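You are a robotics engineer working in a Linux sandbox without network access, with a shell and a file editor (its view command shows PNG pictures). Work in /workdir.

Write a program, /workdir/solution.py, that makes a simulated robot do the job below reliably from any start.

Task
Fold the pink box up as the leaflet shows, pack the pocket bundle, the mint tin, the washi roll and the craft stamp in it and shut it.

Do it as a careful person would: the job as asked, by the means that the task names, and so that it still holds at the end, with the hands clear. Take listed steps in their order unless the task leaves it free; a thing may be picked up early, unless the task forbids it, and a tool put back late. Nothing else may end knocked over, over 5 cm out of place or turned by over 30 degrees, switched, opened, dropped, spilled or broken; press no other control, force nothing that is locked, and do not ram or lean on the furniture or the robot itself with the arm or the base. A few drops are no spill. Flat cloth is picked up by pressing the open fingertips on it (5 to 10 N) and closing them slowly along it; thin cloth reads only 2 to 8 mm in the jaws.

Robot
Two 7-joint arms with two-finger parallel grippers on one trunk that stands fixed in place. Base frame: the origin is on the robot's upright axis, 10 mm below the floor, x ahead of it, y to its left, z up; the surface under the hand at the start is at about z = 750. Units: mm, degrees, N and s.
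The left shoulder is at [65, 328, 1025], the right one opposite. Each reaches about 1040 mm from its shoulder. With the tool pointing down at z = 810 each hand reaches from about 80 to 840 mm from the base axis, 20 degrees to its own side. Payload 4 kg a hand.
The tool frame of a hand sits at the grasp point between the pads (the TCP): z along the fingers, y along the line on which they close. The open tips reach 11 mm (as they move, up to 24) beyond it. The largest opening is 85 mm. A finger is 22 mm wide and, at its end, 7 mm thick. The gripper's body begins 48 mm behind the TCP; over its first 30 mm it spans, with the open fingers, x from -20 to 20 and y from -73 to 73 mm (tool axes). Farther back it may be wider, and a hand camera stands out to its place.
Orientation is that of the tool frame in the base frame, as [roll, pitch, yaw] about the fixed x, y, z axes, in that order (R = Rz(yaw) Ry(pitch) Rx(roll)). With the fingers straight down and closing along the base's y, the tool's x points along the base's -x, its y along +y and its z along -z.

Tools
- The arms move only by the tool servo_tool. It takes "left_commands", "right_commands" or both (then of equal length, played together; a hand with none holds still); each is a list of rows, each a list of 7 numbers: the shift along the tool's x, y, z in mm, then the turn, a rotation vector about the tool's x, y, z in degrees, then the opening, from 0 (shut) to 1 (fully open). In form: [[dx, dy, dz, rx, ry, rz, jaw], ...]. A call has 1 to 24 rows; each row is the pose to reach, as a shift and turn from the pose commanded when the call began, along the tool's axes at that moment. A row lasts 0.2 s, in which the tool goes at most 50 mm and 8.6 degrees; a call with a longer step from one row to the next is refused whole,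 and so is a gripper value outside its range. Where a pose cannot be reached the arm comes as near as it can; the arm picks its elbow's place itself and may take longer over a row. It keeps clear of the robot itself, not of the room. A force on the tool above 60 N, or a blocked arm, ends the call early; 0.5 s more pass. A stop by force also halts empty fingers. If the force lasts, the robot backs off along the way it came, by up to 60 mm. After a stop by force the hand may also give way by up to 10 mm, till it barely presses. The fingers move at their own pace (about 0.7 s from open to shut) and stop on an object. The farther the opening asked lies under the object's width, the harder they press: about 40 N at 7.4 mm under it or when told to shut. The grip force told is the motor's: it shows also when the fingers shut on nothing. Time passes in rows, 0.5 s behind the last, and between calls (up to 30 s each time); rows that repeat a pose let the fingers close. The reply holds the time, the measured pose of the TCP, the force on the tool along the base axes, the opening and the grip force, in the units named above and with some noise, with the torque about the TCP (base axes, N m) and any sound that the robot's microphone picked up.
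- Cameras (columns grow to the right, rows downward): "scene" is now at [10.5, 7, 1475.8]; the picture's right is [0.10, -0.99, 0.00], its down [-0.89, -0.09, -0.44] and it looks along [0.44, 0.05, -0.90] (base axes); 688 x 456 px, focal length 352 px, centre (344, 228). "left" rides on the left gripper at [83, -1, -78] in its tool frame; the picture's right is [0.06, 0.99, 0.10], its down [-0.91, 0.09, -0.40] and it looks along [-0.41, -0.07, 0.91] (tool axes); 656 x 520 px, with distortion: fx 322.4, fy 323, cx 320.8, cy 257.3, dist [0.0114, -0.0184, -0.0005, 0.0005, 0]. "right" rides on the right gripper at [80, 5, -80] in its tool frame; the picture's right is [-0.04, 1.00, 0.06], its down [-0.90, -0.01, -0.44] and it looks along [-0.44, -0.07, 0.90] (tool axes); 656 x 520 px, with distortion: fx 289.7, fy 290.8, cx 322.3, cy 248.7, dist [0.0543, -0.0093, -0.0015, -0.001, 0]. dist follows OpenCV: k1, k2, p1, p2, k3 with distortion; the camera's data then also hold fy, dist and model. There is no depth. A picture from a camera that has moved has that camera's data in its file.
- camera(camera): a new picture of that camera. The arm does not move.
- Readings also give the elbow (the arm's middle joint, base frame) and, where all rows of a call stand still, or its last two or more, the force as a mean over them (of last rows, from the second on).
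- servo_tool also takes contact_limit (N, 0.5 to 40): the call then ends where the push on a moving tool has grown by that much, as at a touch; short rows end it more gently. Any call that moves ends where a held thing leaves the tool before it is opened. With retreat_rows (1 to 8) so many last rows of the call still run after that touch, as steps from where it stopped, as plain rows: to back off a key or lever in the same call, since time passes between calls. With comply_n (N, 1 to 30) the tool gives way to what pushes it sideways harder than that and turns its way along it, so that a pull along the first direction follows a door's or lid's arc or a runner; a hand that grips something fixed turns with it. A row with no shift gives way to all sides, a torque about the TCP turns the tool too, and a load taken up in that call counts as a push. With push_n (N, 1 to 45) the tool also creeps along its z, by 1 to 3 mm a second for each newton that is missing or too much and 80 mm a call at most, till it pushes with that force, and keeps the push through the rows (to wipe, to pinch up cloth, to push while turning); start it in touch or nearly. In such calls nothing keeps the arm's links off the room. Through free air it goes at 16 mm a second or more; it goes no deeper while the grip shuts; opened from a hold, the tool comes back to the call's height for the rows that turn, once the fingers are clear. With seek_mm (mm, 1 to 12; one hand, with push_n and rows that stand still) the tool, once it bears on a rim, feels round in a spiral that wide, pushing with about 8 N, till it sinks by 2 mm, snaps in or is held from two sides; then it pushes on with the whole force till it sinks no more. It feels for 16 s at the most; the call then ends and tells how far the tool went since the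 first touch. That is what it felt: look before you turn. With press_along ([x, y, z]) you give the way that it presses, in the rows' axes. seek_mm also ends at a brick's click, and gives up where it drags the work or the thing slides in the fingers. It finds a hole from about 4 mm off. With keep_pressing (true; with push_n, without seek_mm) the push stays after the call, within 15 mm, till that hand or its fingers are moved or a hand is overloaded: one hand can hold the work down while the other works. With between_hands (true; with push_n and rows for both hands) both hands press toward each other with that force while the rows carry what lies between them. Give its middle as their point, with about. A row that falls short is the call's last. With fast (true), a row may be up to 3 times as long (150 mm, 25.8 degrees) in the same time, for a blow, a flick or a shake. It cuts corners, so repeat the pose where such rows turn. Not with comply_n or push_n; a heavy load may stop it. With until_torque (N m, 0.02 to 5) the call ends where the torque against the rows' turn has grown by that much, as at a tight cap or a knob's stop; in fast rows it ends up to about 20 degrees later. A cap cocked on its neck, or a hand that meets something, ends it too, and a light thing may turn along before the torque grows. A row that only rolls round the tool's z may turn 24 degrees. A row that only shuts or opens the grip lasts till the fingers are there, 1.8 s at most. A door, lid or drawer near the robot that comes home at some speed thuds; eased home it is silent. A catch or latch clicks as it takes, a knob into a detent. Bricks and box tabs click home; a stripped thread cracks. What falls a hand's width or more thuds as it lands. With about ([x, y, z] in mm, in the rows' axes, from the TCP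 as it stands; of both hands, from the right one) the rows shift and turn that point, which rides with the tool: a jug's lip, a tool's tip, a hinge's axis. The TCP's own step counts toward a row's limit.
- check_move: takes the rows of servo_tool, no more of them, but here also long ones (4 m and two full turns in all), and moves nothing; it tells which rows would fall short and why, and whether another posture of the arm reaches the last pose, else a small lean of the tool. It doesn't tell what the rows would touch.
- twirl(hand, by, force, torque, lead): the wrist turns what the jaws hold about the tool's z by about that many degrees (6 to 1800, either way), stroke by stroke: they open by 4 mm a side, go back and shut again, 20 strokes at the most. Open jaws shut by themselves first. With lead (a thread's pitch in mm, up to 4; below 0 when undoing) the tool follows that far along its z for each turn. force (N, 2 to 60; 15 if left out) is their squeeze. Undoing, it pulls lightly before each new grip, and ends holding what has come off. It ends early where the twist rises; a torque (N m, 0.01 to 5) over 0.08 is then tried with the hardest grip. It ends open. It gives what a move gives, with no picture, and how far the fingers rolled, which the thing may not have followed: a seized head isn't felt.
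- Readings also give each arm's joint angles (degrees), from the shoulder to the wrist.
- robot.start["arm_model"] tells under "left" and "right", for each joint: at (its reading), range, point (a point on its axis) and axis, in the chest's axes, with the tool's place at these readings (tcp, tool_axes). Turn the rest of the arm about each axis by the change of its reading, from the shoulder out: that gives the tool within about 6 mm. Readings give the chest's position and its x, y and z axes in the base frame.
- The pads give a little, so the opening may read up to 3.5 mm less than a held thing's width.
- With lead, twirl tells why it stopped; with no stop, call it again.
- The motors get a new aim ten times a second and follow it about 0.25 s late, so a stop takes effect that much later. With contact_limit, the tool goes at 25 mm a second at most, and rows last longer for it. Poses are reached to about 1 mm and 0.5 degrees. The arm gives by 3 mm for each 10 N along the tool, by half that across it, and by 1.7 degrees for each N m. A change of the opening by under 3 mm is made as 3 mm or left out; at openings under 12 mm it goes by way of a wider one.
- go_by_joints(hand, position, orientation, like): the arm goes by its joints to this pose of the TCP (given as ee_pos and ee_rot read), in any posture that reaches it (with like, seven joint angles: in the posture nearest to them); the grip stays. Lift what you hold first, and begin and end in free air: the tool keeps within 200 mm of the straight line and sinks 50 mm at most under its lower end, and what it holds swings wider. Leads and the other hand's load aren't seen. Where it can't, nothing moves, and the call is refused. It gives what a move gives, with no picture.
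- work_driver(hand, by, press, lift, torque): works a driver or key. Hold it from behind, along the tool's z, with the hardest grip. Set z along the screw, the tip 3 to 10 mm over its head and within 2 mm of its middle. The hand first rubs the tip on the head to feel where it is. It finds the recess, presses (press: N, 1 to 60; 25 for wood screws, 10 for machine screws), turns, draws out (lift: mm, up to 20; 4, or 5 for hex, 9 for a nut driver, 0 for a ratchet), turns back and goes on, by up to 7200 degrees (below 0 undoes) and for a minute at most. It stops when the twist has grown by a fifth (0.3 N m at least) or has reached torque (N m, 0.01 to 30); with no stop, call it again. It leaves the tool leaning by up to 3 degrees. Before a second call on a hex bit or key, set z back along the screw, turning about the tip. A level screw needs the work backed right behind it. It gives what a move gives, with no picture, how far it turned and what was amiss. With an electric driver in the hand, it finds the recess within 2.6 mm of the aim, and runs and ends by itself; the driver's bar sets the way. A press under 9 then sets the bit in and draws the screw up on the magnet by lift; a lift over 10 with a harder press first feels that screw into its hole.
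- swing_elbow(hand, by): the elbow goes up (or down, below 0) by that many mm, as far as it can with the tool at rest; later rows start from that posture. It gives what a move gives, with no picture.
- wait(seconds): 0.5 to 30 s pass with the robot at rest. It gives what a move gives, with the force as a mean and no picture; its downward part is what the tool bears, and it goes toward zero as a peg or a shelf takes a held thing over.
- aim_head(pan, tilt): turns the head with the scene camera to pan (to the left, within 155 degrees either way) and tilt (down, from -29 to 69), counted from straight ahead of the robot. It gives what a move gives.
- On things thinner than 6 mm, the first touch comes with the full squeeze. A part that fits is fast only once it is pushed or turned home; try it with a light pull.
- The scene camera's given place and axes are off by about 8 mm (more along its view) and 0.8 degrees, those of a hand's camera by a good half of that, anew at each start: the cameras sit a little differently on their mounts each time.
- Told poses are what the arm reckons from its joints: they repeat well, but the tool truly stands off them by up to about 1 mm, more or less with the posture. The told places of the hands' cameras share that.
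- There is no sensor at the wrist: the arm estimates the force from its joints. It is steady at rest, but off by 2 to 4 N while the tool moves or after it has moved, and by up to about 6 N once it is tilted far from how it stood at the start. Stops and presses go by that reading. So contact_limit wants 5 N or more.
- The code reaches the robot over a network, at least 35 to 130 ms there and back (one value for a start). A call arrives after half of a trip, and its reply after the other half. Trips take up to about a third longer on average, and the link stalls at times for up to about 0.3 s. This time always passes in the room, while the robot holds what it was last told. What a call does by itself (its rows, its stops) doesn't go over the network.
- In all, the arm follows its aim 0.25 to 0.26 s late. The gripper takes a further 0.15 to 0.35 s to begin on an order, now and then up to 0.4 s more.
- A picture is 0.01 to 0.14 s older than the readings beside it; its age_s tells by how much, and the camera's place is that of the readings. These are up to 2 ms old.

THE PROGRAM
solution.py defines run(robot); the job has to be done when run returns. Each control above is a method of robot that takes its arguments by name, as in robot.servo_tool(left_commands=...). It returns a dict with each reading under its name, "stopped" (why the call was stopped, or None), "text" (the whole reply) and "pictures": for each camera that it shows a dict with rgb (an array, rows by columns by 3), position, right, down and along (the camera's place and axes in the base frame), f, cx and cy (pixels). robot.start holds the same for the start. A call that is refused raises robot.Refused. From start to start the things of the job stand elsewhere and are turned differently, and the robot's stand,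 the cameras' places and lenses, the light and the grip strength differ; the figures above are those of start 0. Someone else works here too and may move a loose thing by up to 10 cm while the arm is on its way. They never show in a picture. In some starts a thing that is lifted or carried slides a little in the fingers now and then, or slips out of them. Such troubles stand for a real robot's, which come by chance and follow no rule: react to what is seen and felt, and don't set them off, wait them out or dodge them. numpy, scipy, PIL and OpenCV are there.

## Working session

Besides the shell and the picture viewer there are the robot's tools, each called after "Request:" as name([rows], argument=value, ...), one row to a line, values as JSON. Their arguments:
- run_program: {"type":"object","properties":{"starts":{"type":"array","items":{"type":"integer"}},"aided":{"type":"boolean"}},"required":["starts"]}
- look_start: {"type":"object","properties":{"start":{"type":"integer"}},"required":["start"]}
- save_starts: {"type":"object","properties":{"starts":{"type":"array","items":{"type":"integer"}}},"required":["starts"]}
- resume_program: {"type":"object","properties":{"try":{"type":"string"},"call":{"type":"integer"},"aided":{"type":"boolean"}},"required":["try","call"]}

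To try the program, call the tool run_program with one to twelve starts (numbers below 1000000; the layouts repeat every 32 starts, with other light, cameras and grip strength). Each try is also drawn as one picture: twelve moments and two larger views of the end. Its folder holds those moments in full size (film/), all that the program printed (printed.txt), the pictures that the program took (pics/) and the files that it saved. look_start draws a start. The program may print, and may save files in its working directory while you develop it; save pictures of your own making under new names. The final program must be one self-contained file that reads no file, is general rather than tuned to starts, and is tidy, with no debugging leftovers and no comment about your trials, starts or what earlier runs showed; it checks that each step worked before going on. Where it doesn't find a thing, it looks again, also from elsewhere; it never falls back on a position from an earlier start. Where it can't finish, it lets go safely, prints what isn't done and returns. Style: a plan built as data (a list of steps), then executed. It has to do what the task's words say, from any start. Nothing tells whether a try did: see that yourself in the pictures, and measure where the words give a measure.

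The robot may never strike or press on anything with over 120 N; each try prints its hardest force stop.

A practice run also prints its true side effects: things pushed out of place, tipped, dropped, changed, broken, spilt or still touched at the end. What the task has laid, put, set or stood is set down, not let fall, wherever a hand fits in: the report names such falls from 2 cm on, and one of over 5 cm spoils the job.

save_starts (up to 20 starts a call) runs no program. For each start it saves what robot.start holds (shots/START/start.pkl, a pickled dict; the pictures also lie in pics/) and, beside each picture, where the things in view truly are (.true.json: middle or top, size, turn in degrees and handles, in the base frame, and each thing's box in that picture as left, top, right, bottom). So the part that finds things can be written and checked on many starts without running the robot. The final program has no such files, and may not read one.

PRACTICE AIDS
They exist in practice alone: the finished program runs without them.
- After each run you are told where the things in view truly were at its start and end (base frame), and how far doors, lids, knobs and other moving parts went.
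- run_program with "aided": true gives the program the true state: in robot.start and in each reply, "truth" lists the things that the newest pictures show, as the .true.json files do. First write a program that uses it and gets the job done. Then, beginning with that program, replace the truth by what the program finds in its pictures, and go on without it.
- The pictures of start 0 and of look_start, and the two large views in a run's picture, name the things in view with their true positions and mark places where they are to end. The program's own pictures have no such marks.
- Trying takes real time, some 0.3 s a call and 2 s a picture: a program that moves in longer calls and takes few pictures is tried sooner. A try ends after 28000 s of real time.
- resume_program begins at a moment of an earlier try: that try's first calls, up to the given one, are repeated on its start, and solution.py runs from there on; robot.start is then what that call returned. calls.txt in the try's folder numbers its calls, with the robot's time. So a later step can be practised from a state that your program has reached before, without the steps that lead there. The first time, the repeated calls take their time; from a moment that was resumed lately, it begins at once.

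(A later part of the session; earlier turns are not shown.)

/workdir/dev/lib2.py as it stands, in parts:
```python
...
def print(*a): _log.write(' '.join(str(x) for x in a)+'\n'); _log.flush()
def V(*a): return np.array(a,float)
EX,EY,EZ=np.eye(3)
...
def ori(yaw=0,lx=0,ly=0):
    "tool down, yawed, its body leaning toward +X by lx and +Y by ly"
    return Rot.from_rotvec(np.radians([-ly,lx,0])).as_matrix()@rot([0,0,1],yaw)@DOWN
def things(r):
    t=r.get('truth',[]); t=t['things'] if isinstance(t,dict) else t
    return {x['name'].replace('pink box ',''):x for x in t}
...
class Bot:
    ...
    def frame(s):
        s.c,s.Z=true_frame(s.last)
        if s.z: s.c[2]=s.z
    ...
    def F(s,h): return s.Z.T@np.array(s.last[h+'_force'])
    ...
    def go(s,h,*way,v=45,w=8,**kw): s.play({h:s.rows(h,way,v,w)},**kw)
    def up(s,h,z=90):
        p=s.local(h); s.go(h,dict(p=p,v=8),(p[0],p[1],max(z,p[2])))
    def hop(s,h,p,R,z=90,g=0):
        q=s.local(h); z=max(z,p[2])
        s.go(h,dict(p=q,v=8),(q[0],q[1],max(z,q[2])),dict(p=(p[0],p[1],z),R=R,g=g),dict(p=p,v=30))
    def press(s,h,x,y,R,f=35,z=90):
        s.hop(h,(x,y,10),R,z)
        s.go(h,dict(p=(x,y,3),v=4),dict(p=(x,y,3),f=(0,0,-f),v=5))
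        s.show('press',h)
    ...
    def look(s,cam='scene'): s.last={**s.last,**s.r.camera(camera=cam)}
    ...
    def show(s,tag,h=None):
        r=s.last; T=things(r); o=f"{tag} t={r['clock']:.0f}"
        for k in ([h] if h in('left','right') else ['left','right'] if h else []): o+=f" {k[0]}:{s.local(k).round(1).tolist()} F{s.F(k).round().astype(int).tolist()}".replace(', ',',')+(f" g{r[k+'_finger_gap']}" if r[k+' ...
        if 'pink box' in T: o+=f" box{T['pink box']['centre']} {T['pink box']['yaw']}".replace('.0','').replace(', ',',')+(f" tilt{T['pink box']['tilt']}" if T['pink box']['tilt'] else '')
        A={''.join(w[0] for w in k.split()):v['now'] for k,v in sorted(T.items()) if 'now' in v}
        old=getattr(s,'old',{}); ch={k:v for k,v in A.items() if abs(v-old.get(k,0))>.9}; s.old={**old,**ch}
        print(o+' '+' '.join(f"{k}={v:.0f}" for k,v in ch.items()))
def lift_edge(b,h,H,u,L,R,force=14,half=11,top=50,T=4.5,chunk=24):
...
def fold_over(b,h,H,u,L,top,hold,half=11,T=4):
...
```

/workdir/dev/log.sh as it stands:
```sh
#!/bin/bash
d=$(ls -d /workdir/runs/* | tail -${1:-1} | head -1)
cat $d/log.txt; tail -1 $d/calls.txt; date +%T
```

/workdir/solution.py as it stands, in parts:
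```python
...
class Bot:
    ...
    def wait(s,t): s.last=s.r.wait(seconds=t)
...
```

```bash
cd /workdir && dev/log.sh
```

```text
0 t=303 l:[12.3,87.5,85.3] F[1,3,2] r:[2.3,-46.7,2.9] F[3,-4,37] box[443,-174,737] 177 fw=73 iw=35 lbe=87 lfe=89 ls=82 rbe=86 rfe=94 rs=85 wt=10
c t=306 l:[-0.7,77.6,71.5] F[1,2,3] box[443,-173,737] 177 fw=90 iw=30 lfe=91 wt=7
c t=307 l:[-0.8,70.7,64.6] F[1,2,9] box[443,-173,737] 177 iw=45 lfe=92 wt=19
c t=309 l:[-0.9,68.6,56.4] F[4,0,14] box[443,-173,737] 177 fw=88 wt=48
c t=310 l:[-0.7,68.6,51.9] F[3,0,27] box[443,-173,737] 177 fw=85 iw=21 lfe=89 ls=89 rfe=92 rs=90 wt=88
c t=311 l:[-0.7,68.4,51.7] F[3,-1,34] box[443,-173,737] 177 iw=19 wt=91
c t=317 l:[-0.8,68.6,51.5] F[3,0,34] box[443,-173,737] 177 iw=18 rfe=90 wt=92
rest t=320 box[443,-173,737] 177 fw=48 iw=23 ls=88 wt=53
top t=325 l:[-1.0,99.1,76.8] F[1,2,0] g56.4 box[443,-173,737] 177 
top t=327 l:[-0.7,80.7,64.5] F[1,1,0] g56.4 box[443,-173,737] 177 
top t=328 l:[0.3,72.5,52.4] F[1,2,2] g56.8 box[443,-173,737] 177 fw=46 wt=62
g56 t=330 l:[-0.0,69.4,43.3] F[2,3,5] g57.1 box[443,-173,737] 177 fw=40 iw=32 wt=88
g42 t=331 l:[0.2,66.3,46.8] F[-2,11,13] g44.5 box[443,-173,737] 177 fw=52 iw=25 lfe=116 ls=89 rfe=116 wt=92
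g36 t=333 l:[0.2,67.8,46.6] F[-6,13,25] g39.4 box[443,-173,737] 177 fw=53 iw=19 lfe=120 rfe=121 wt=97
g29 t=335 l:[0.2,70.8,45.7] F[-7,15,34] g32.3 box[443,-173,737] 177 iw=10 wt=104
g21 t=336 l:[0.2,71.1,45.6] F[-8,12,41] g32.0 box[443,-173,737] 177 iw=8 wt=105
g14.5 t=338 l:[0.2,71.6,45.8] F[-8,11,48] g32.0 box[443,-174,737] 177 fw=52 lfe=117 rfe=118
g10.2 t=339 l:[0.3,72.1,45.7] F[-11,11,53] g32.0 box[443,-174,737] 177 lfe=116 rfe=117
shut t=341 l:[0.4,72.9,45.3] F[-11,12,51] g32.0 box[443,-174,737] 177 fw=50 lfe=113 rfe=114 wt=106
open t=344 l:[0.3,75.5,46.8] F[0,1,2] g20.1 box[443,-174,737] 177 fw=34 iw=28 lfe=90 rfe=94 wt=94
rest t=346 box[443,-174,737] 177 fw=41 iw=23 lfe=89 ls=88 wt=62
114 348.5 s camera
02:22:53
```

```bash
cd /workdir && sed -n '95,99p' runs/028_start3/calls.txt; cat dev/lib2.py > solution.py; cat >> solution.py <<'E'
def run(robot):
    b=Bot(robot,735.8); h='left'
    b.show('0','both')
    def P(y,z,g,f=(0,0,0)): return dict(p=V(0,y+g/2,z),g=g,f=f)
    b.hop(h,P(132,50,56)['p'],ori(),105,g=56)
    for y,z in ((100,54),(80,60),(60,60),(43,55)):
        b.go(h,P(y,z,56,-3*EZ),v=5); b.show(f'top',h)
    for y,z,g in ((40,44,56),(39,43,42),(43.5,36,36),(50,29,29),(58,24,21),(64,18,14.5),(68,15,10.2)):
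        b.go(h,dict(P(y,z,g,-3*EZ),n=4)); b.show(f'g{g}',h)
        if b.F(h)[2]>15: return
    b.go(h,dict(P(73.2,14,0),n=6)); b.show('shut',h)
    b.go(h,dict(g=20,n=6)); b.show('open',h)
    b.up(h,110)
    b.show('rest')
    b.up('right',110)
    b.look('left');b.look()
E
```

```text
95 311.4 s servo_tool
96 317.0 s wait
97 320.0 s servo_tool
98 323.6 s servo_tool
99 325.2 s servo_tool
```

Request:
resume_program(try="028_start3", call=97, aided=true)

```text
start 3: the program ran to its end; ended at 340 s after 12 calls; force stops 0; side effects: swap box is still touched; swap box front is still touched; swap box inner is still touched; picture: runs/029_start3/film.png
truly, at the start (base frame, mm): pink box middle [444.0, -170.0, 737.0], turned 177.0 degrees; pocket bundle middle [429.0, 64.0, 745.0], turned -117.0 degrees; pink box inside top [444.0, -172.0, 739.0], turned 177.0 degrees; mint tin middle [495.0, 166.0, 745.0], turned 39.0 degrees; washi roll middle [515.0, 58.0, 745.0], turned 25.0 degrees; craft stamp middle [398.0, 171.0, 746.0], turned 159.0 degrees; pink box back wall middle [439.0, -272.0, 737.0], turned to -0.0 degrees (shut 90.0, open 0.0); pink box left back ear middle [545.0, -276.0, 737.0], turned to 0.0 degrees (shut 90.0, open 0.0); pink box left side middle [550.0, -176.0, 737.0], turned to -0.0 degrees (shut 90.0, open 0.0); pink box lid middle [434.0, -368.0, 737.0], turned to 0.0 degrees (shut 90.0, open 0.0); pink box left lid wing middle [530.0, -375.0, 737.0], turned to 0.0 degrees (shut 90.0, open 0.0); pink box right back ear middle [333.0, -266.0, 737.0], turned to 0.0 degrees (shut 90.0, open 0.0); pink box right side middle [338.0, -165.0, 737.0], turned to -0.0 degrees (shut 90.0, open 0.0); pink box right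 lid wing middle [338.0, -366.0, 737.0], turned to 0.0 degrees (shut 90.0, open 0.0); pink box front wall middle [449.0, -69.0, 737.0], turned to -0.0 degrees (shut 90.0, open 0.0); pink box left front ear middle [554.0, -73.0, 737.0], turned to -0.0 degrees (shut 90.0, open 0.0)
truly, at the end (base frame, mm): pink box middle [443.0, -173.0, 737.0], turned 177.0 degrees; pocket bundle middle [429.0, 64.0, 745.0], turned -117.0 degrees; pink box inside top [443.0, -175.0, 739.0], turned 177.0 degrees; mint tin middle [495.0, 166.0, 745.0], turned 39.0 degrees; washi roll middle [515.0, 58.0, 745.0], turned 25.0 degrees; craft stamp middle [398.0, 171.0, 746.0], turned 159.0 degrees; pink box wall top middle [446.0, -100.0, 786.0], turned to 97.0 degrees (shut 90.0, open 0.0); pink box inner wall middle [446.0, -112.0, 763.0], turned to 60.9 degrees (shut 90.0, open 0.0); pink box front wall middle [446.0, -96.0, 762.0], turned to 89.6 degrees (shut 90.0, open 0.0); pink box back wall middle [438.0, -274.0, 737.0], turned to 0.0 degrees (shut 90.0, open 0.0); pink box left back ear middle [493.0, -250.0, 762.0], turned to 86.9 degrees (shut 90.0, open 0.0); pink box left front ear middle [498.0, -102.0, 762.0], turned to 89.6 degrees (shut 90.0, open 0.0); pink box right front ear middle [394.0, -97.0, 762.0], turned to 89.6 degrees (shut 90.0, open 0.0); pink box right back ear middle [385.0, -246.0, 762.0], turned to 85.9 degrees (shut 90.0, open 0.0); pink box left side middle [524.0, -177.0, 762.0], turned to 90.2 degrees (shut 90.0, open 0.0); pink box right side middle [362.0, -169.0, 762.0], turned to 90.5 degrees (shut 90.0, open 0.0)
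truly, parts that move: pink box back wall turns from 90 (shut) to 0 (open) degrees: -0 at the start, -0 to -0 on the way, 0 at the end; pink box left back ear turns from 90 (shut) to 0 (open) degrees: 0 at the start, 0 to 86.9 on the way, 86.9 at the end; pink box left side turns from 90 (shut) to 0 (open) degrees: -0 at the start, -0 to 90.2 on the way, 90.2 at the end; pink box lid turns from 90 (shut) to 0 (open) degrees: 0 at the start, 0 to 0 on the way, 0 at the end; pink box left lid wing turns from 90 (shut) to 0 (open) degrees: 0 at the start, 0 to 0 on the way, 0 at the end; pink box right back ear turns from 90 (shut) to 0 (open) degrees: 0 at the start, 0 to 85.9 on the way, 85.9 at the end; pink box right side turns from 90 (shut) to 0 (open) degrees: -0 at the start, -0 to 90.5 on the way, 90.5 at the end; pink box right lid wing turns from 90 (shut) to 0 (open) degrees: 0 at the start, 0 to 0 on the way, 0 at the end
```

```bash
cd /workdir && dev/log.sh
```

```text
0 t=320 l:[-0.5,85.3,89.3] F[2,0,-1] r:[2.2,-47.0,2.9] F[3,-4,37] box[443,-173,737] 177 fw=48 iw=23 lbe=87 lfe=89 ls=88 rbe=86 rfe=89 rs=90 wt=53
top t=326 l:[-0.1,128.4,52.6] F[1,3,2] g56.4 box[443,-173,737] 177 fw=58 wt=61
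top t=327 l:[-0.4,108.6,57.8] F[0,4,1] g56.4 box[443,-173,737] 177 fw=75
top t=329 l:[-0.1,88.2,57.4] F[-1,2,1] g56.4 box[443,-173,737] 177 fw=84 iw=25 wt=65
top t=330 l:[-0.0,71.6,52.4] F[1,2,2] g56.4 box[443,-173,737] 177 iw=28 wt=71
g56 t=332 l:[-0.3,68.4,41.9] F[0,2,2] g56.4 box[443,-173,737] 177 fw=87 iw=32 wt=80
g42 t=333 l:[0.1,61.2,40.8] F[0,1,2] g42.5 box[443,-173,737] 177 fw=85 iw=34
   NOTE stopped in row 4 (left hand): the held thing left the tool;  
g36 t=336 l:[-0.2,61.1,34.7] F[0,1,4] g34.7 box[443,-173,737] 177 fw=89 iw=36 lfe=91 wt=87
g29 t=337 l:[0.0,64.3,28.5] F[1,1,5] g27.9 box[443,-173,737] 177 iw=42 ls=90 wt=96
g21 t=339 l:[-0.0,68.4,24.5] F[0,2,6] g20.1 box[443,-173,737] 177 iw=59 wt=98
g14.5 t=340 l:[0.1,68.7,24.3] F[-3,3,16] g19.0 box[443,-173,737] 177 iw=61 lfe=90
109 340.4 s servo_tool
02:24:46
```

```bash
cd /workdir && python3 - <<'E'
s=open('solution.py').read()
s=s.replace("((40,44,56),(39,43,42),(43.5,36,36),(50,29,29),(58,24,21),(64,18,14.5),(68,15,10.2))","((33,42,56),(35,32,45),(40,24,39),(47,18,32),(53,17,26),(58,17,21),(63,17,15.5),(68,17,10.2))").replace("dict(P(y,z,g,-3*EZ),n=4)","dict(P(y,z,g),n=4)").replace("    b.go(h,dict(P(73.2,14,0),n=6)); b.show('shut',h)\n","    b.wait(1); b.show('w',h)\n")
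open('solution.py','w').write(s)
E
```

```text
(no output)
```

Request:
resume_program(try="028_start3", call=97, aided=true)

```text
start 3: the program ran to its end; ended at 356 s after 23 calls; force stops 0; side effects: none; picture: runs/030_start3/film.png
truly, at the start (base frame, mm): pink box middle [444.0, -170.0, 737.0], turned 177.0 degrees; pocket bundle middle [429.0, 64.0, 745.0], turned -117.0 degrees; pink box inside top [444.0, -172.0, 739.0], turned 177.0 degrees; mint tin middle [495.0, 166.0, 745.0], turned 39.0 degrees; washi roll middle [515.0, 58.0, 745.0], turned 25.0 degrees; craft stamp middle [398.0, 171.0, 746.0], turned 159.0 degrees; pink box back wall middle [439.0, -272.0, 737.0], turned to -0.0 degrees (shut 90.0, open 0.0); pink box left back ear middle [545.0, -276.0, 737.0], turned to 0.0 degrees (shut 90.0, open 0.0); pink box left side middle [550.0, -176.0, 737.0], turned to -0.0 degrees (shut 90.0, open 0.0); pink box lid middle [434.0, -368.0, 737.0], turned to 0.0 degrees (shut 90.0, open 0.0); pink box left lid wing middle [530.0, -375.0, 737.0], turned to 0.0 degrees (shut 90.0, open 0.0); pink box right back ear middle [333.0, -266.0, 737.0], turned to 0.0 degrees (shut 90.0, open 0.0); pink box right side middle [338.0, -165.0, 737.0], turned to -0.0 degrees (shut 90.0, open 0.0); pink box right lid wing middle [338.0, -366.0, 737.0], turned to 0.0 degrees (shut 90.0, open 0.0); pink box front wall middle [449.0, -69.0, 737.0], turned to -0.0 degrees (shut 90.0, open 0.0); pink box left front ear middle [554.0, -73.0, 737.0], turned to -0.0 degrees (shut 90.0, open 0.0)
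truly, at the end (base frame, mm): pink box middle [442.0, -172.0, 737.0], turned 177.0 degrees; pocket bundle middle [429.0, 64.0, 745.0], turned -117.0 degrees; pink box inside top [442.0, -173.0, 739.0], turned 177.0 degrees; mint tin middle [495.0, 166.0, 745.0], turned 39.0 degrees; washi roll middle [515.0, 58.0, 745.0], turned 25.0 degrees; craft stamp middle [398.0, 171.0, 746.0], turned 159.0 degrees; pink box inner wall middle [446.0, -88.0, 793.0], turned to 45.3 degrees (shut 90.0, open 0.0); pink box wall top middle [447.0, -65.0, 779.0], turned to 56.5 degrees (shut 90.0, open 0.0); pink box front wall middle [446.0, -80.0, 756.0], turned to 50.9 degrees (shut 90.0, open 0.0); pink box left back ear middle [493.0, -249.0, 763.0], turned to 86.9 degrees (shut 90.0, open 0.0); pink box left front ear middle [498.0, -100.0, 763.0], turned to 88.9 degrees (shut 90.0, open 0.0); pink box right back ear middle [384.0, -244.0, 762.0], turned to 85.8 degrees (shut 90.0, open 0.0); pink box right front ear middle [393.0, -96.0, 762.0], turned to 89.5 degrees (shut 90.0, open 0.0); pink box back wall middle [437.0, -273.0, 737.0], turned to 0.1 degrees (shut 90.0, open 0.0); pink box left side middle [524.0, -176.0, 762.0], turned to 88.1 degrees (shut 90.0, open 0.0); pink box right side middle [361.0, -168.0, 762.0], turned to 90.5 degrees (shut 90.0, open 0.0)
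truly, parts that move: pink box back wall turns from 90 (shut) to 0 (open) degrees: -0 at the start, -0 to 0.1 on the way, 0.1 at the end; pink box left back ear turns from 90 (shut) to 0 (open) degrees: 0 at the start, 0 to 86.9 on the way, 86.9 at the end; pink box left side turns from 90 (shut) to 0 (open) degrees: -0 at the start, -0 to 90.1 on the way, 88.1 at the end; pink box lid turns from 90 (shut) to 0 (open) degrees: 0 at the start, 0 to 0 on the way, 0 at the end; pink box left lid wing turns from 90 (shut) to 0 (open) degrees: 0 at the start, 0 to 0 on the way, 0 at the end; pink box right back ear turns from 90 (shut) to 0 (open) degrees: 0 at the start, 0 to 85.9 on the way, 85.8 at the end; pink box right side turns from 90 (shut) to 0 (open) degrees: -0 at the start, -0 to 90.5 on the way, 90.5 at the end; pink box right lid wing turns from 90 (shut) to 0 (open) degrees: 0 at the start, 0 to 0 on the way, 0 at the end
```

```bash
cd /workdir && dev/log.sh
```

```text
0 t=320 l:[-0.5,85.3,89.3] F[2,0,-1] r:[2.2,-47.0,2.9] F[3,-4,37] box[443,-173,737] 177 fw=48 iw=23 lbe=87 lfe=89 ls=88 rbe=86 rfe=89 rs=90 wt=53
top t=326 l:[-0.1,128.4,52.6] F[1,3,2] g56.4 box[443,-173,737] 177 fw=58 wt=61
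top t=327 l:[-0.4,108.6,57.8] F[0,4,1] g56.4 box[443,-173,737] 177 fw=75
top t=329 l:[-0.1,88.2,57.4] F[-1,2,1] g56.4 box[443,-173,737] 177 fw=84 iw=25 wt=65
top t=330 l:[-0.0,71.6,52.4] F[1,2,2] g56.4 box[443,-173,737] 177 iw=28 wt=71
g56 t=332 l:[0.6,61.3,42.0] F[-1,2,2] g56.4 box[443,-173,737] 177 fw=86 iw=32 wt=78
g45 t=333 l:[0.4,57.8,32.3] F[0,1,2] g45.6 box[443,-173,737] 177 iw=36 wt=85
   NOTE stopped in row 4 (left hand): the held thing left the tool;  
g39 t=336 l:[0.3,59.3,24.9] F[0,0,3] g39.4 box[443,-173,737] 177 fw=88 iw=39 lfe=90 ls=89 wt=92
   NOTE stopped in row 4 (left hand): the held thing left the tool;  
g32 t=338 l:[-0.1,62.6,20.0] F[-2,1,4] g32.3 box[442,-173,737] 177 iw=45 wt=97
g26 t=340 l:[0.0,65.2,19.1] F[0,2,4] g27.2 box[442,-173,737] 177 fw=90 iw=52
   NOTE stopped in row 4 (left hand): the held thing left the tool;  
   NOTE stopped in row 1 (left hand): the held thing left the tool;  
g21 t=345 l:[0.9,67.4,17.3] F[5,2,0] g22.4 box[443,-173,737] 177 iw=62
g15.5 t=347 l:[0.5,69.0,17.6] F[4,0,2] g20.4 box[442,-173,737] 177 fw=89 iw=70 wt=92
g10.2 t=349 l:[0.2,70.1,17.8] F[5,-2,1] g18.4 box[442,-172,737] 177 iw=80 wt=84
w t=350 l:[0.3,71.1,17.9] F[4,-1,1] g17.3 box[442,-172,737] 177 iw=86 wt=81
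open t=352 l:[-1.2,70.8,18.9] F[3,-2,1] g20.4 box[442,-172,737] 177 iw=82
rest t=354 box[442,-172,737] 177 fw=51 iw=45 lfe=89 ls=88 wt=56
120 356.4 s camera
02:26:37
```

```bash
cd /workdir && cat dev/lib2.py > solution.py; cat >> solution.py <<'E'
def run(robot):
    b=Bot(robot,735.8); h='left'
    def P(y,z,g,lean=0,f=(0,0,0)):
        R=ori(0,0,-lean); return dict(p=V(-42,y,z)-R[:,1]*g/2,g=g,f=f,R=R)
    b.hop(h,P(132,50,56)['p'],ori(),105,g=56)
    b.go(h,*[P(y,z,56,0,-2*EZ) for y,z in ((100,54),(80,60),(60,60),(43,55),(33,42))],v=6); b.show(f'top',h)
    for y,z,g,l in ((33,31,47,0),(38,21,42,4),(45,14,37,8),(53,12,30,8),(59,12,24,8),(64,12,19.5,8),(68.3,12,15.5,8)):
        b.go(h,dict(P(y,z,g,l),n=4)); b.show(f'g{g}',h)
        if b.F(h)[2]>15: return
    b.go(h,dict(P(68.8,11,12.3,4),n=4)); b.show(f'g',h)
    b.go(h,dict(P(68.8,8,12.3,4,-8*EZ),n=4)); b.show(f'g',h)
    b.go(h,dict(g=20,n=6)); b.show('open',h)
    b.up(h,110)
    b.show('rest')
    b.up('right',110)
    b.look('left');b.look()
E
```

```text
(no output)
```

Request:
resume_program(try="028_start3", call=97, aided=true)

```text
start 3: the program ran to its end; ended at 349 s after 16 calls; force stops 0; side effects: none; picture: runs/031_start3/film.png
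truly, at the start (base frame, mm): pink box middle [444.0, -170.0, 737.0], turned 177.0 degrees; pocket bundle middle [429.0, 64.0, 745.0], turned -117.0 degrees; pink box inside top [444.0, -172.0, 739.0], turned 177.0 degrees; mint tin middle [495.0, 166.0, 745.0], turned 39.0 degrees; washi roll middle [515.0, 58.0, 745.0], turned 25.0 degrees; craft stamp middle [398.0, 171.0, 746.0], turned 159.0 degrees; pink box back wall middle [439.0, -272.0, 737.0], turned to -0.0 degrees (shut 90.0, open 0.0); pink box left back ear middle [545.0, -276.0, 737.0], turned to 0.0 degrees (shut 90.0, open 0.0); pink box left side middle [550.0, -176.0, 737.0], turned to -0.0 degrees (shut 90.0, open 0.0); pink box lid middle [434.0, -368.0, 737.0], turned to 0.0 degrees (shut 90.0, open 0.0); pink box left lid wing middle [530.0, -375.0, 737.0], turned to 0.0 degrees (shut 90.0, open 0.0); pink box right back ear middle [333.0, -266.0, 737.0], turned to 0.0 degrees (shut 90.0, open 0.0); pink box right side middle [338.0, -165.0, 737.0], turned to -0.0 degrees (shut 90.0, open 0.0); pink box right lid wing middle [338.0, -366.0, 737.0], turned to 0.0 degrees (shut 90.0, open 0.0); pink box front wall middle [449.0, -69.0, 737.0], turned to -0.0 degrees (shut 90.0, open 0.0); pink box left front ear middle [554.0, -73.0, 737.0], turned to -0.0 degrees (shut 90.0, open 0.0)
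truly, at the end (base frame, mm): pink box middle [443.0, -173.0, 737.0], turned 177.0 degrees; pocket bundle middle [429.0, 64.0, 745.0], turned -117.0 degrees; pink box inside top [443.0, -175.0, 739.0], turned 177.0 degrees; mint tin middle [495.0, 166.0, 745.0], turned 39.0 degrees; washi roll middle [515.0, 58.0, 745.0], turned 25.0 degrees; craft stamp middle [398.0, 171.0, 746.0], turned 159.0 degrees; pink box inner wall middle [447.0, -92.0, 788.0], turned to 59.3 degrees (shut 90.0, open 0.0); pink box wall top middle [448.0, -68.0, 779.0], turned to 55.7 degrees (shut 90.0, open 0.0); pink box right front ear middle [395.0, -97.0, 762.0], turned to 89.5 degrees (shut 90.0, open 0.0); pink box left back ear middle [494.0, -250.0, 763.0], turned to 86.9 degrees (shut 90.0, open 0.0); pink box front wall middle [448.0, -81.0, 757.0], turned to 52.2 degrees (shut 90.0, open 0.0); pink box right back ear middle [386.0, -245.0, 762.0], turned to 85.9 degrees (shut 90.0, open 0.0); pink box right side middle [362.0, -169.0, 762.0], turned to 90.4 degrees (shut 90.0, open 0.0); pink box back wall middle [438.0, -274.0, 737.0], turned to -0.0 degrees (shut 90.0, open 0.0); pink box left front ear middle [500.0, -102.0, 763.0], turned to 88.2 degrees (shut 90.0, open 0.0); pink box left side middle [525.0, -177.0, 762.0], turned to 88.1 degrees (shut 90.0, open 0.0)
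truly, parts that move: pink box back wall turns from 90 (shut) to 0 (open) degrees: -0 at the start, -0 to -0 on the way, -0 at the end; pink box left back ear turns from 90 (shut) to 0 (open) degrees: 0 at the start, 0 to 86.9 on the way, 86.9 at the end; pink box left side turns from 90 (shut) to 0 (open) degrees: -0 at the start, -0 to 90.1 on the way, 88.1 at the end; pink box lid turns from 90 (shut) to 0 (open) degrees: 0 at the start, 0 to 0 on the way, 0 at the end; pink box left lid wing turns from 90 (shut) to 0 (open) degrees: 0 at the start, 0 to 0 on the way, 0 at the end; pink box right back ear turns from 90 (shut) to 0 (open) degrees: 0 at the start, 0 to 85.9 on the way, 85.9 at the end; pink box right side turns from 90 (shut) to 0 (open) degrees: -0 at the start, -0 to 90.5 on the way, 90.4 at the end; pink box right lid wing turns from 90 (shut) to 0 (open) degrees: 0 at the start, 0 to 0 on the way, 0 at the end
```

```bash
cd /workdir && dev/log.sh
```

```text
top t=328 l:[-42.1,61.7,40.7] F[0,1,1] g56.4 box[443,-173,737] 177 fw=87 iw=32 lbe=87 lfe=89 ls=88 rbe=86 rfe=90 rs=90 wt=79
g47 t=330 l:[-41.2,56.7,30.9] F[1,1,3] g47.6 box[443,-173,737] 177 iw=36 wt=85
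g42 t=331 l:[-41.3,59.2,23.0] F[0,0,2] g42.8 box[443,-173,737] 177 fw=89 iw=40 lfe=91 ls=90 wt=93
g37 t=333 l:[-41.2,62.9,17.9] F[0,-1,4] g36.7 box[443,-173,737] 177 fw=90 iw=47 wt=98
g30 t=334 l:[-41.2,66.5,16.0] F[0,-1,4] g30.3 box[443,-173,737] 177 iw=56
g24 t=336 l:[-41.4,67.8,15.2] F[-1,-3,3] g27.9 box[443,-173,737] 177 iw=63 wt=95
g19.5 t=338 l:[-41.3,70.6,15.6] F[-2,-2,5] g21.8 box[443,-173,737] 177 iw=89 rfe=92 wt=77
g15.5 t=340 l:[-41.5,72.4,16.2] F[-1,-2,4] g18.0 box[443,-173,737] 177 iw=101 lfe=92 wt=71
g t=341 l:[-41.4,72.1,15.5] F[-2,0,7] g14.3 box[443,-173,737] 177 iw=105 rfe=91 wt=69
g t=342 l:[-41.2,72.0,11.9] F[0,-1,14] g14.3 box[443,-173,737] 177 
open t=345 l:[-41.5,71.9,12.0] F[0,0,0] g20.4 box[443,-173,737] 177 fw=89 iw=96 lfe=90 rfe=90 wt=74
rest t=347 box[443,-173,737] 177 fw=52 iw=59 lfe=88 ls=88 wt=56
113 349.4 s camera
02:28:21
```

```bash
cd /workdir && python3 - <<'E'
s=open('solution.py').read()
a=s.index("    b.go(h,dict(P(68.8,11,12.3,4)"); b=s.index("    b.go(h,dict(g=20")
s=s[:a]+"""    b.go(h,dict(P(70,13,9,2.5),n=5)); b.show(f'g9',h)
    for f in (8,16,24):
        b.go(h,dict(P(70,13,9,2.5,-f*EZ),n=3)); b.show(f'f',h)
    b.go(h,dict(P(70,13,9,2.5,-8*EZ),n=3))
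"""+s[b:]
open('solution.py','w').write(s)
E
```

```text
(no output)
```

Request:
resume_program(try="028_start3", call=97, aided=true)

```text
start 3: the program ran to its end; ended at 358 s after 21 calls; force stops 0; side effects: none; picture: runs/032_start3/film.png
truly, at the start (base frame, mm): pink box middle [444.0, -170.0, 737.0], turned 177.0 degrees; pocket bundle middle [429.0, 64.0, 745.0], turned -117.0 degrees; pink box inside top [444.0, -172.0, 739.0], turned 177.0 degrees; mint tin middle [495.0, 166.0, 745.0], turned 39.0 degrees; washi roll middle [515.0, 58.0, 745.0], turned 25.0 degrees; craft stamp middle [398.0, 171.0, 746.0], turned 159.0 degrees; pink box back wall middle [439.0, -272.0, 737.0], turned to -0.0 degrees (shut 90.0, open 0.0); pink box left back ear middle [545.0, -276.0, 737.0], turned to 0.0 degrees (shut 90.0, open 0.0); pink box left side middle [550.0, -176.0, 737.0], turned to -0.0 degrees (shut 90.0, open 0.0); pink box lid middle [434.0, -368.0, 737.0], turned to 0.0 degrees (shut 90.0, open 0.0); pink box left lid wing middle [530.0, -375.0, 737.0], turned to 0.0 degrees (shut 90.0, open 0.0); pink box right back ear middle [333.0, -266.0, 737.0], turned to 0.0 degrees (shut 90.0, open 0.0); pink box right side middle [338.0, -165.0, 737.0], turned to -0.0 degrees (shut 90.0, open 0.0); pink box right lid wing middle [338.0, -366.0, 737.0], turned to 0.0 degrees (shut 90.0, open 0.0); pink box front wall middle [449.0, -69.0, 737.0], turned to -0.0 degrees (shut 90.0, open 0.0); pink box left front ear middle [554.0, -73.0, 737.0], turned to -0.0 degrees (shut 90.0, open 0.0)
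truly, at the end (base frame, mm): pink box middle [442.0, -171.0, 737.0], turned 177.0 degrees; pocket bundle middle [429.0, 64.0, 745.0], turned -117.0 degrees; pink box inside top [442.0, -173.0, 739.0], turned 177.0 degrees; mint tin middle [495.0, 166.0, 745.0], turned 39.0 degrees; washi roll middle [515.0, 58.0, 745.0], turned 25.0 degrees; craft stamp middle [398.0, 171.0, 746.0], turned 159.0 degrees; pink box wall top middle [446.0, -98.0, 787.0], turned to 80.1 degrees (shut 90.0, open 0.0); pink box inner wall middle [446.0, -101.0, 763.0], turned to 98.9 degrees (shut 90.0, open 0.0); pink box front wall middle [446.0, -94.0, 762.0], turned to 89.5 degrees (shut 90.0, open 0.0); pink box left back ear middle [493.0, -248.0, 762.0], turned to 86.9 degrees (shut 90.0, open 0.0); pink box right back ear middle [385.0, -243.0, 762.0], turned to 85.9 degrees (shut 90.0, open 0.0); pink box right side middle [361.0, -167.0, 762.0], turned to 90.3 degrees (shut 90.0, open 0.0); pink box back wall middle [437.0, -272.0, 737.0], turned to 0.0 degrees (shut 90.0, open 0.0); pink box left front ear middle [499.0, -100.0, 762.0], turned to 89.6 degrees (shut 90.0, open 0.0); pink box left side middle [524.0, -175.0, 762.0], turned to 89.1 degrees (shut 90.0, open 0.0); pink box lid middle [433.0, -368.0, 737.0], turned to -0.0 degrees (shut 90.0, open 0.0)
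truly, parts that move: pink box back wall turns from 90 (shut) to 0 (open) degrees: -0 at the start, -0 to 0.2 on the way, 0 at the end; pink box left back ear turns from 90 (shut) to 0 (open) degrees: 0 at the start, 0 to 86.9 on the way, 86.9 at the end; pink box left side turns from 90 (shut) to 0 (open) degrees: -0 at the start, -0 to 90.1 on the way, 89.1 at the end; pink box lid turns from 90 (shut) to 0 (open) degrees: 0 at the start, 0 to 0 on the way, -0 at the end; pink box left lid wing turns from 90 (shut) to 0 (open) degrees: 0 at the start, 0 to 0 on the way, 0 at the end; pink box right back ear turns from 90 (shut) to 0 (open) degrees: 0 at the start, 0 to 85.9 on the way, 85.9 at the end; pink box right side turns from 90 (shut) to 0 (open) degrees: -0 at the start, -0 to 90.5 on the way, 90.3 at the end; pink box right lid wing turns from 90 (shut) to 0 (open) degrees: 0 at the start, 0 to 0 on the way, 0 at the end
```

```bash
cd /workdir && dev/log.sh
```

```text
top t=328 l:[-41.9,61.9,40.5] F[1,1,2] g56.4 box[443,-173,737] 177 fw=87 iw=32 lbe=87 lfe=89 ls=88 rbe=86 rfe=90 rs=90 wt=79
g47 t=330 l:[-41.5,56.2,31.4] F[0,1,3] g47.6 box[443,-173,737] 177 iw=36 wt=84
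g42 t=332 l:[-41.6,59.2,22.6] F[1,1,2] g42.2 box[443,-173,737] 177 fw=89 iw=40 lfe=91 ls=90 wt=94
g37 t=333 l:[-41.3,63.0,18.0] F[-1,1,3] g36.7 box[443,-173,737] 177 fw=90 iw=47 wt=98
   NOTE stopped in row 4 (left hand): the held thing left the tool;  
g30 t=336 l:[-42.0,67.2,14.5] F[1,1,0] g30.9 box[443,-173,737] 177 iw=62 wt=94
g24 t=338 l:[-42.0,68.7,14.6] F[-1,-1,2] g26.9 box[443,-173,737] 177 iw=70 rfe=92 wt=89
g19.5 t=340 l:[-41.7,70.9,15.0] F[-1,-1,2] g22.4 box[443,-173,737] 177 iw=88 wt=78
g15.5 t=342 l:[-41.8,73.0,15.6] F[-1,-1,3] g18.4 box[443,-173,737] 177 iw=101 wt=71
g9 t=344 l:[-41.8,74.3,14.4] F[-1,1,1] g9.9 box[443,-172,737] 177 iw=104 lfe=90 rfe=90 wt=76
   NOTE heard: click, click 
f t=345 l:[-41.6,74.3,12.7] F[0,-1,6] g9.9 box[443,-172,737] 177 iw=101 wt=80
f t=346 l:[-42.0,74.7,7.1] F[3,-3,6] g9.9 box[443,-172,737] 177 
   NOTE stopped in row 3 (left hand): the held thing left the tool;  
f t=349 l:[-43.1,75.2,3.1] F[3,-2,9] g9.5 box[443,-171,737] 177 
open t=354 l:[-43.9,75.9,4.1] F[1,1,0] g20.4 box[442,-171,737] 177 fw=90 iw=99
rest t=356 box[442,-171,737] 177 
118 357.6 s camera
02:29:51
```

```bash
cd /workdir && cp solution.py dev/exp_roll.py; cat dev/lib2.py > solution.py; cat >> solution.py <<'E'
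def run(robot):
    b=Bot(robot,735.8); h='left'
    b.hop(h,(0,73,60),ori(),80)
    for f in (15,30):
        b.go(h,dict(p=(0,73,52),f=-f*EZ),v=3); b.show('top',h)
    b.wait(3); b.up(h,90); b.show('top')
    b.hop('right',(0,-330,130),ori(),130); b.look('right'); print(list(things(b.last)))
    if 'pink box' not in things(b.last): b.look()
    b.press('left',30,-180,ori(0,0,25),f=38); b.frame()
    lift_edge(b,'right',(-77.2,-212),(-1,0),41,ori(0),force=15,T=5,top=55)
    fold_over(b,'right',(-77.2,-212),(-1,0),41,155,4)
    b.hop('right',(-100,-340,90),ori())
    b.press('left',-30,-180,ori(0,-8,25),z=15,f=38)
    b.hop('right',(135,-330,90),ori())
    lift_edge(b,'right',(77.2,-212),(1,0),41,ori(0),force=15,T=5,top=55)
    fold_over(b,'right',(77.2,-212),(1,0),41,160,4)
    b.hop('right',(100,-330,90),ori())
    b.press('left',0,-175,ori(0,0,25),z=15,f=38)
    lift_edge(b,'right',(0,-269),(0,-1),41,ori(-90),force=15,T=5.3,top=55)
    fold_over(b,'right',(0,-269),(0,-1),41,177,8)
    b.up('left',110); b.hop('left',(0,150,150),ori()); b.hop('right',(0,-330,150),ori())
    b.look('right');b.look()
E
```

```text
(no output)
```

Request:
resume_program(try="032_start3", call=118, aided=true)

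```text
start 3: the program ran to its end; ended at 485 s after 51 calls; force stops 0; side effects: none; picture: runs/033_start3/film.png
truly, at the start (base frame, mm): pink box middle [444.0, -170.0, 737.0], turned 177.0 degrees; pocket bundle middle [429.0, 64.0, 745.0], turned -117.0 degrees; pink box inside top [444.0, -172.0, 739.0], turned 177.0 degrees; mint tin middle [495.0, 166.0, 745.0], turned 39.0 degrees; washi roll middle [515.0, 58.0, 745.0], turned 25.0 degrees; craft stamp middle [398.0, 171.0, 746.0], turned 159.0 degrees; pink box back wall middle [439.0, -272.0, 737.0], turned to -0.0 degrees (shut 90.0, open 0.0); pink box left back ear middle [545.0, -276.0, 737.0], turned to 0.0 degrees (shut 90.0, open 0.0); pink box left side middle [550.0, -176.0, 737.0], turned to -0.0 degrees (shut 90.0, open 0.0); pink box lid middle [434.0, -368.0, 737.0], turned to 0.0 degrees (shut 90.0, open 0.0); pink box left lid wing middle [530.0, -375.0, 737.0], turned to 0.0 degrees (shut 90.0, open 0.0); pink box right back ear middle [333.0, -266.0, 737.0], turned to 0.0 degrees (shut 90.0, open 0.0); pink box right side middle [338.0, -165.0, 737.0], turned to -0.0 degrees (shut 90.0, open 0.0); pink box right lid wing middle [338.0, -366.0, 737.0], turned to 0.0 degrees (shut 90.0, open 0.0); pink box front wall middle [449.0, -69.0, 737.0], turned to -0.0 degrees (shut 90.0, open 0.0); pink box left front ear middle [554.0, -73.0, 737.0], turned to -0.0 degrees (shut 90.0, open 0.0)
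truly, at the end (base frame, mm): pink box middle [445.0, -138.0, 737.0], turned 179.0 degrees; pocket bundle middle [429.0, 64.0, 745.0], turned -117.0 degrees; pink box inside top [445.0, -140.0, 739.0], turned 179.0 degrees; mint tin middle [495.0, 166.0, 745.0], turned 39.0 degrees; washi roll middle [515.0, 58.0, 745.0], turned 25.0 degrees; craft stamp middle [398.0, 171.0, 746.0], turned 159.0 degrees; pink box wall top middle [446.0, -65.0, 786.0], turned to 89.8 degrees (shut 90.0, open 0.0); pink box front wall middle [446.0, -61.0, 762.0], turned to 89.4 degrees (shut 90.0, open 0.0); pink box inner wall middle [446.0, -69.0, 762.0], turned to 89.4 degrees (shut 90.0, open 0.0); pink box right front ear middle [394.0, -64.0, 762.0], turned to 89.6 degrees (shut 90.0, open 0.0); pink box lid flap middle [441.0, -427.0, 738.0], turned to 1.4 degrees (shut 90.0, open 0.0); pink box lid middle [442.0, -336.0, 737.0], turned to 0.0 degrees (shut 90.0, open 0.0); pink box left side middle [527.0, -139.0, 762.0], turned to 89.2 degrees (shut 90.0, open 0.0); pink box right side middle [364.0, -137.0, 762.0], turned to 90.3 degrees (shut 90.0, open 0.0); pink box right lid wing middle [347.0, -337.0, 737.0], turned to 0.3 degrees (shut 90.0, open 0.0); pink box left lid wing middle [538.0, -340.0, 738.0], turned to 0.7 degrees (shut 90.0, open 0.0)
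truly, parts that move: pink box back wall turns from 90 (shut) to 0 (open) degrees: -0 at the start, -0.1 to 0.2 on the way, -0 at the end; pink box left back ear turns from 90 (shut) to 0 (open) degrees: 0 at the start, 0 to 86.9 on the way, 86.8 at the end; pink box left side turns from 90 (shut) to 0 (open) degrees: -0 at the start, -0 to 90.1 on the way, 89.2 at the end; pink box lid turns from 90 (shut) to 0 (open) degrees: 0 at the start, 0 to 0.1 on the way, 0 at the end; pink box left lid wing turns from 90 (shut) to 0 (open) degrees: 0 at the start, 0 to 1.1 on the way, 0.7 at the end; pink box right back ear turns from 90 (shut) to 0 (open) degrees: 0 at the start, 0 to 85.9 on the way, 85.7 at the end; pink box right side turns from 90 (shut) to 0 (open) degrees: -0 at the start, -0 to 90.5 on the way, 90.3 at the end; pink box right lid wing turns from 90 (shut) to 0 (open) degrees: 0 at the start, 0 to 1.4 on the way, 0.3 at the end
```

```bash
cd /workdir && dev/log.sh
```

```text
top t=362 l:[-1.3,73.3,52.2] F[1,0,14] box[443,-171,737] 177 fw=90 iw=98 lbe=87 lfe=90 ls=89 rbe=86 rfe=90 rs=90 wt=81
top t=364 l:[-1.4,73.3,51.6] F[1,-1,29] box[443,-171,737] 177 iw=90 wt=89
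top t=369 box[442,-171,737] 177 fw=89
['pink box', 'pocket bundle', 'inside', 'mint tin', 'washi roll', 'craft stamp', 'wall top', 'inner wall', 'front wall', 'right front ear', 'right side', 'left side', 'lid flap', 'right back ear', 'left back ear', 'lid']
   NOTE stopped in row 12 (left hand): the arm was blocked (hand on something outside);  
press t=378 l:[29.3,-179.4,4.7] F[1,1,2] box[443,-171,737] 177 
edge t=383 r:[-119.5,-212.5,0.4] F[-2,-2,1] box[448,-171,737] 178 
edge t=384 r:[-109.8,-212.6,0.2] F[-2,-1,2] box[453,-170,737] 180 
edge t=385 r:[-100.0,-212.7,0.2] F[-3,-2,0] box[458,-168,737] -179 
edge t=386 r:[-90.2,-212.8,0.8] F[-3,-2,3] box[462,-167,737] -178 
stroke1 t=390 r:[-73.3,-211.8,31.2] F[-1,0,2] box[462,-167,737] -178 rlw=1
rest t=393 box[462,-167,737] -178 
stroke2 t=397 r:[-61.8,-212.3,12.7] F[1,-1,3] box[462,-167,737] -177 rlw=0
held t=402 r:[-62.0,-212.3,13.0] F[1,-1,3] box[462,-167,737] -177 
rest t=404 box[461,-167,737] -177 
   NOTE stopped in row 12 (left hand): the arm was blocked (hand on something outside);  
press t=411 l:[-29.1,-181.6,6.3] F[1,2,1] box[461,-167,737] -177 
edge t=418 r:[123.6,-213.0,-0.1] F[8,0,8] box[458,-168,737] -178 
edge t=419 r:[118.2,-213.2,-0.0] F[8,0,7] box[455,-168,737] -178 
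edge t=420 r:[112.9,-213.5,-0.0] F[7,0,8] box[452,-167,737] -179 
edge t=421 r:[107.7,-213.4,-0.1] F[7,-1,7] box[449,-167,737] -179 
stroke1 t=425 r:[83.1,-212.1,24.1] F[0,-1,2] box[446,-166,737] 180 llw=1
rest t=427 box[446,-166,737] 180 
stroke2 t=432 r:[59.4,-211.9,8.5] F[1,0,3] box[445,-166,737] 179 
held t=436 r:[59.3,-211.7,8.3] F[1,0,3] box[445,-166,737] 179 
rest t=438 box[445,-166,737] 179 
   NOTE stopped in row 12 (left hand): the arm was blocked (hand on something outside);  
press t=445 l:[0.5,-175.9,4.8] F[1,2,3] box[446,-167,737] 179 
edge t=451 r:[-0.6,-314.1,-0.0] F[0,-8,6] box[447,-160,737] 179 
edge t=452 r:[-0.7,-307.8,-0.3] F[1,-8,6] box[446,-154,737] 179 
edge t=453 r:[-0.6,-301.7,-0.0] F[1,-8,6] box[446,-148,737] 179 
edge t=454 r:[-0.8,-295.5,-0.2] F[1,-7,5] box[446,-142,737] 179 
stroke1 t=458 r:[-2.6,-275.2,27.9] F[0,-1,2] box[446,-140,737] 179 
rest t=460 box[446,-140,737] 179 
stroke2 t=465 r:[0.1,-250.9,5.0] F[1,0,11] box[445,-139,737] 179 lf=1
held t=473 r:[-0.1,-250.7,4.9] F[1,0,11] box[445,-139,737] 179 
rest t=476 box[445,-139,737] 179 
169 484.7 s camera
02:34:40
```

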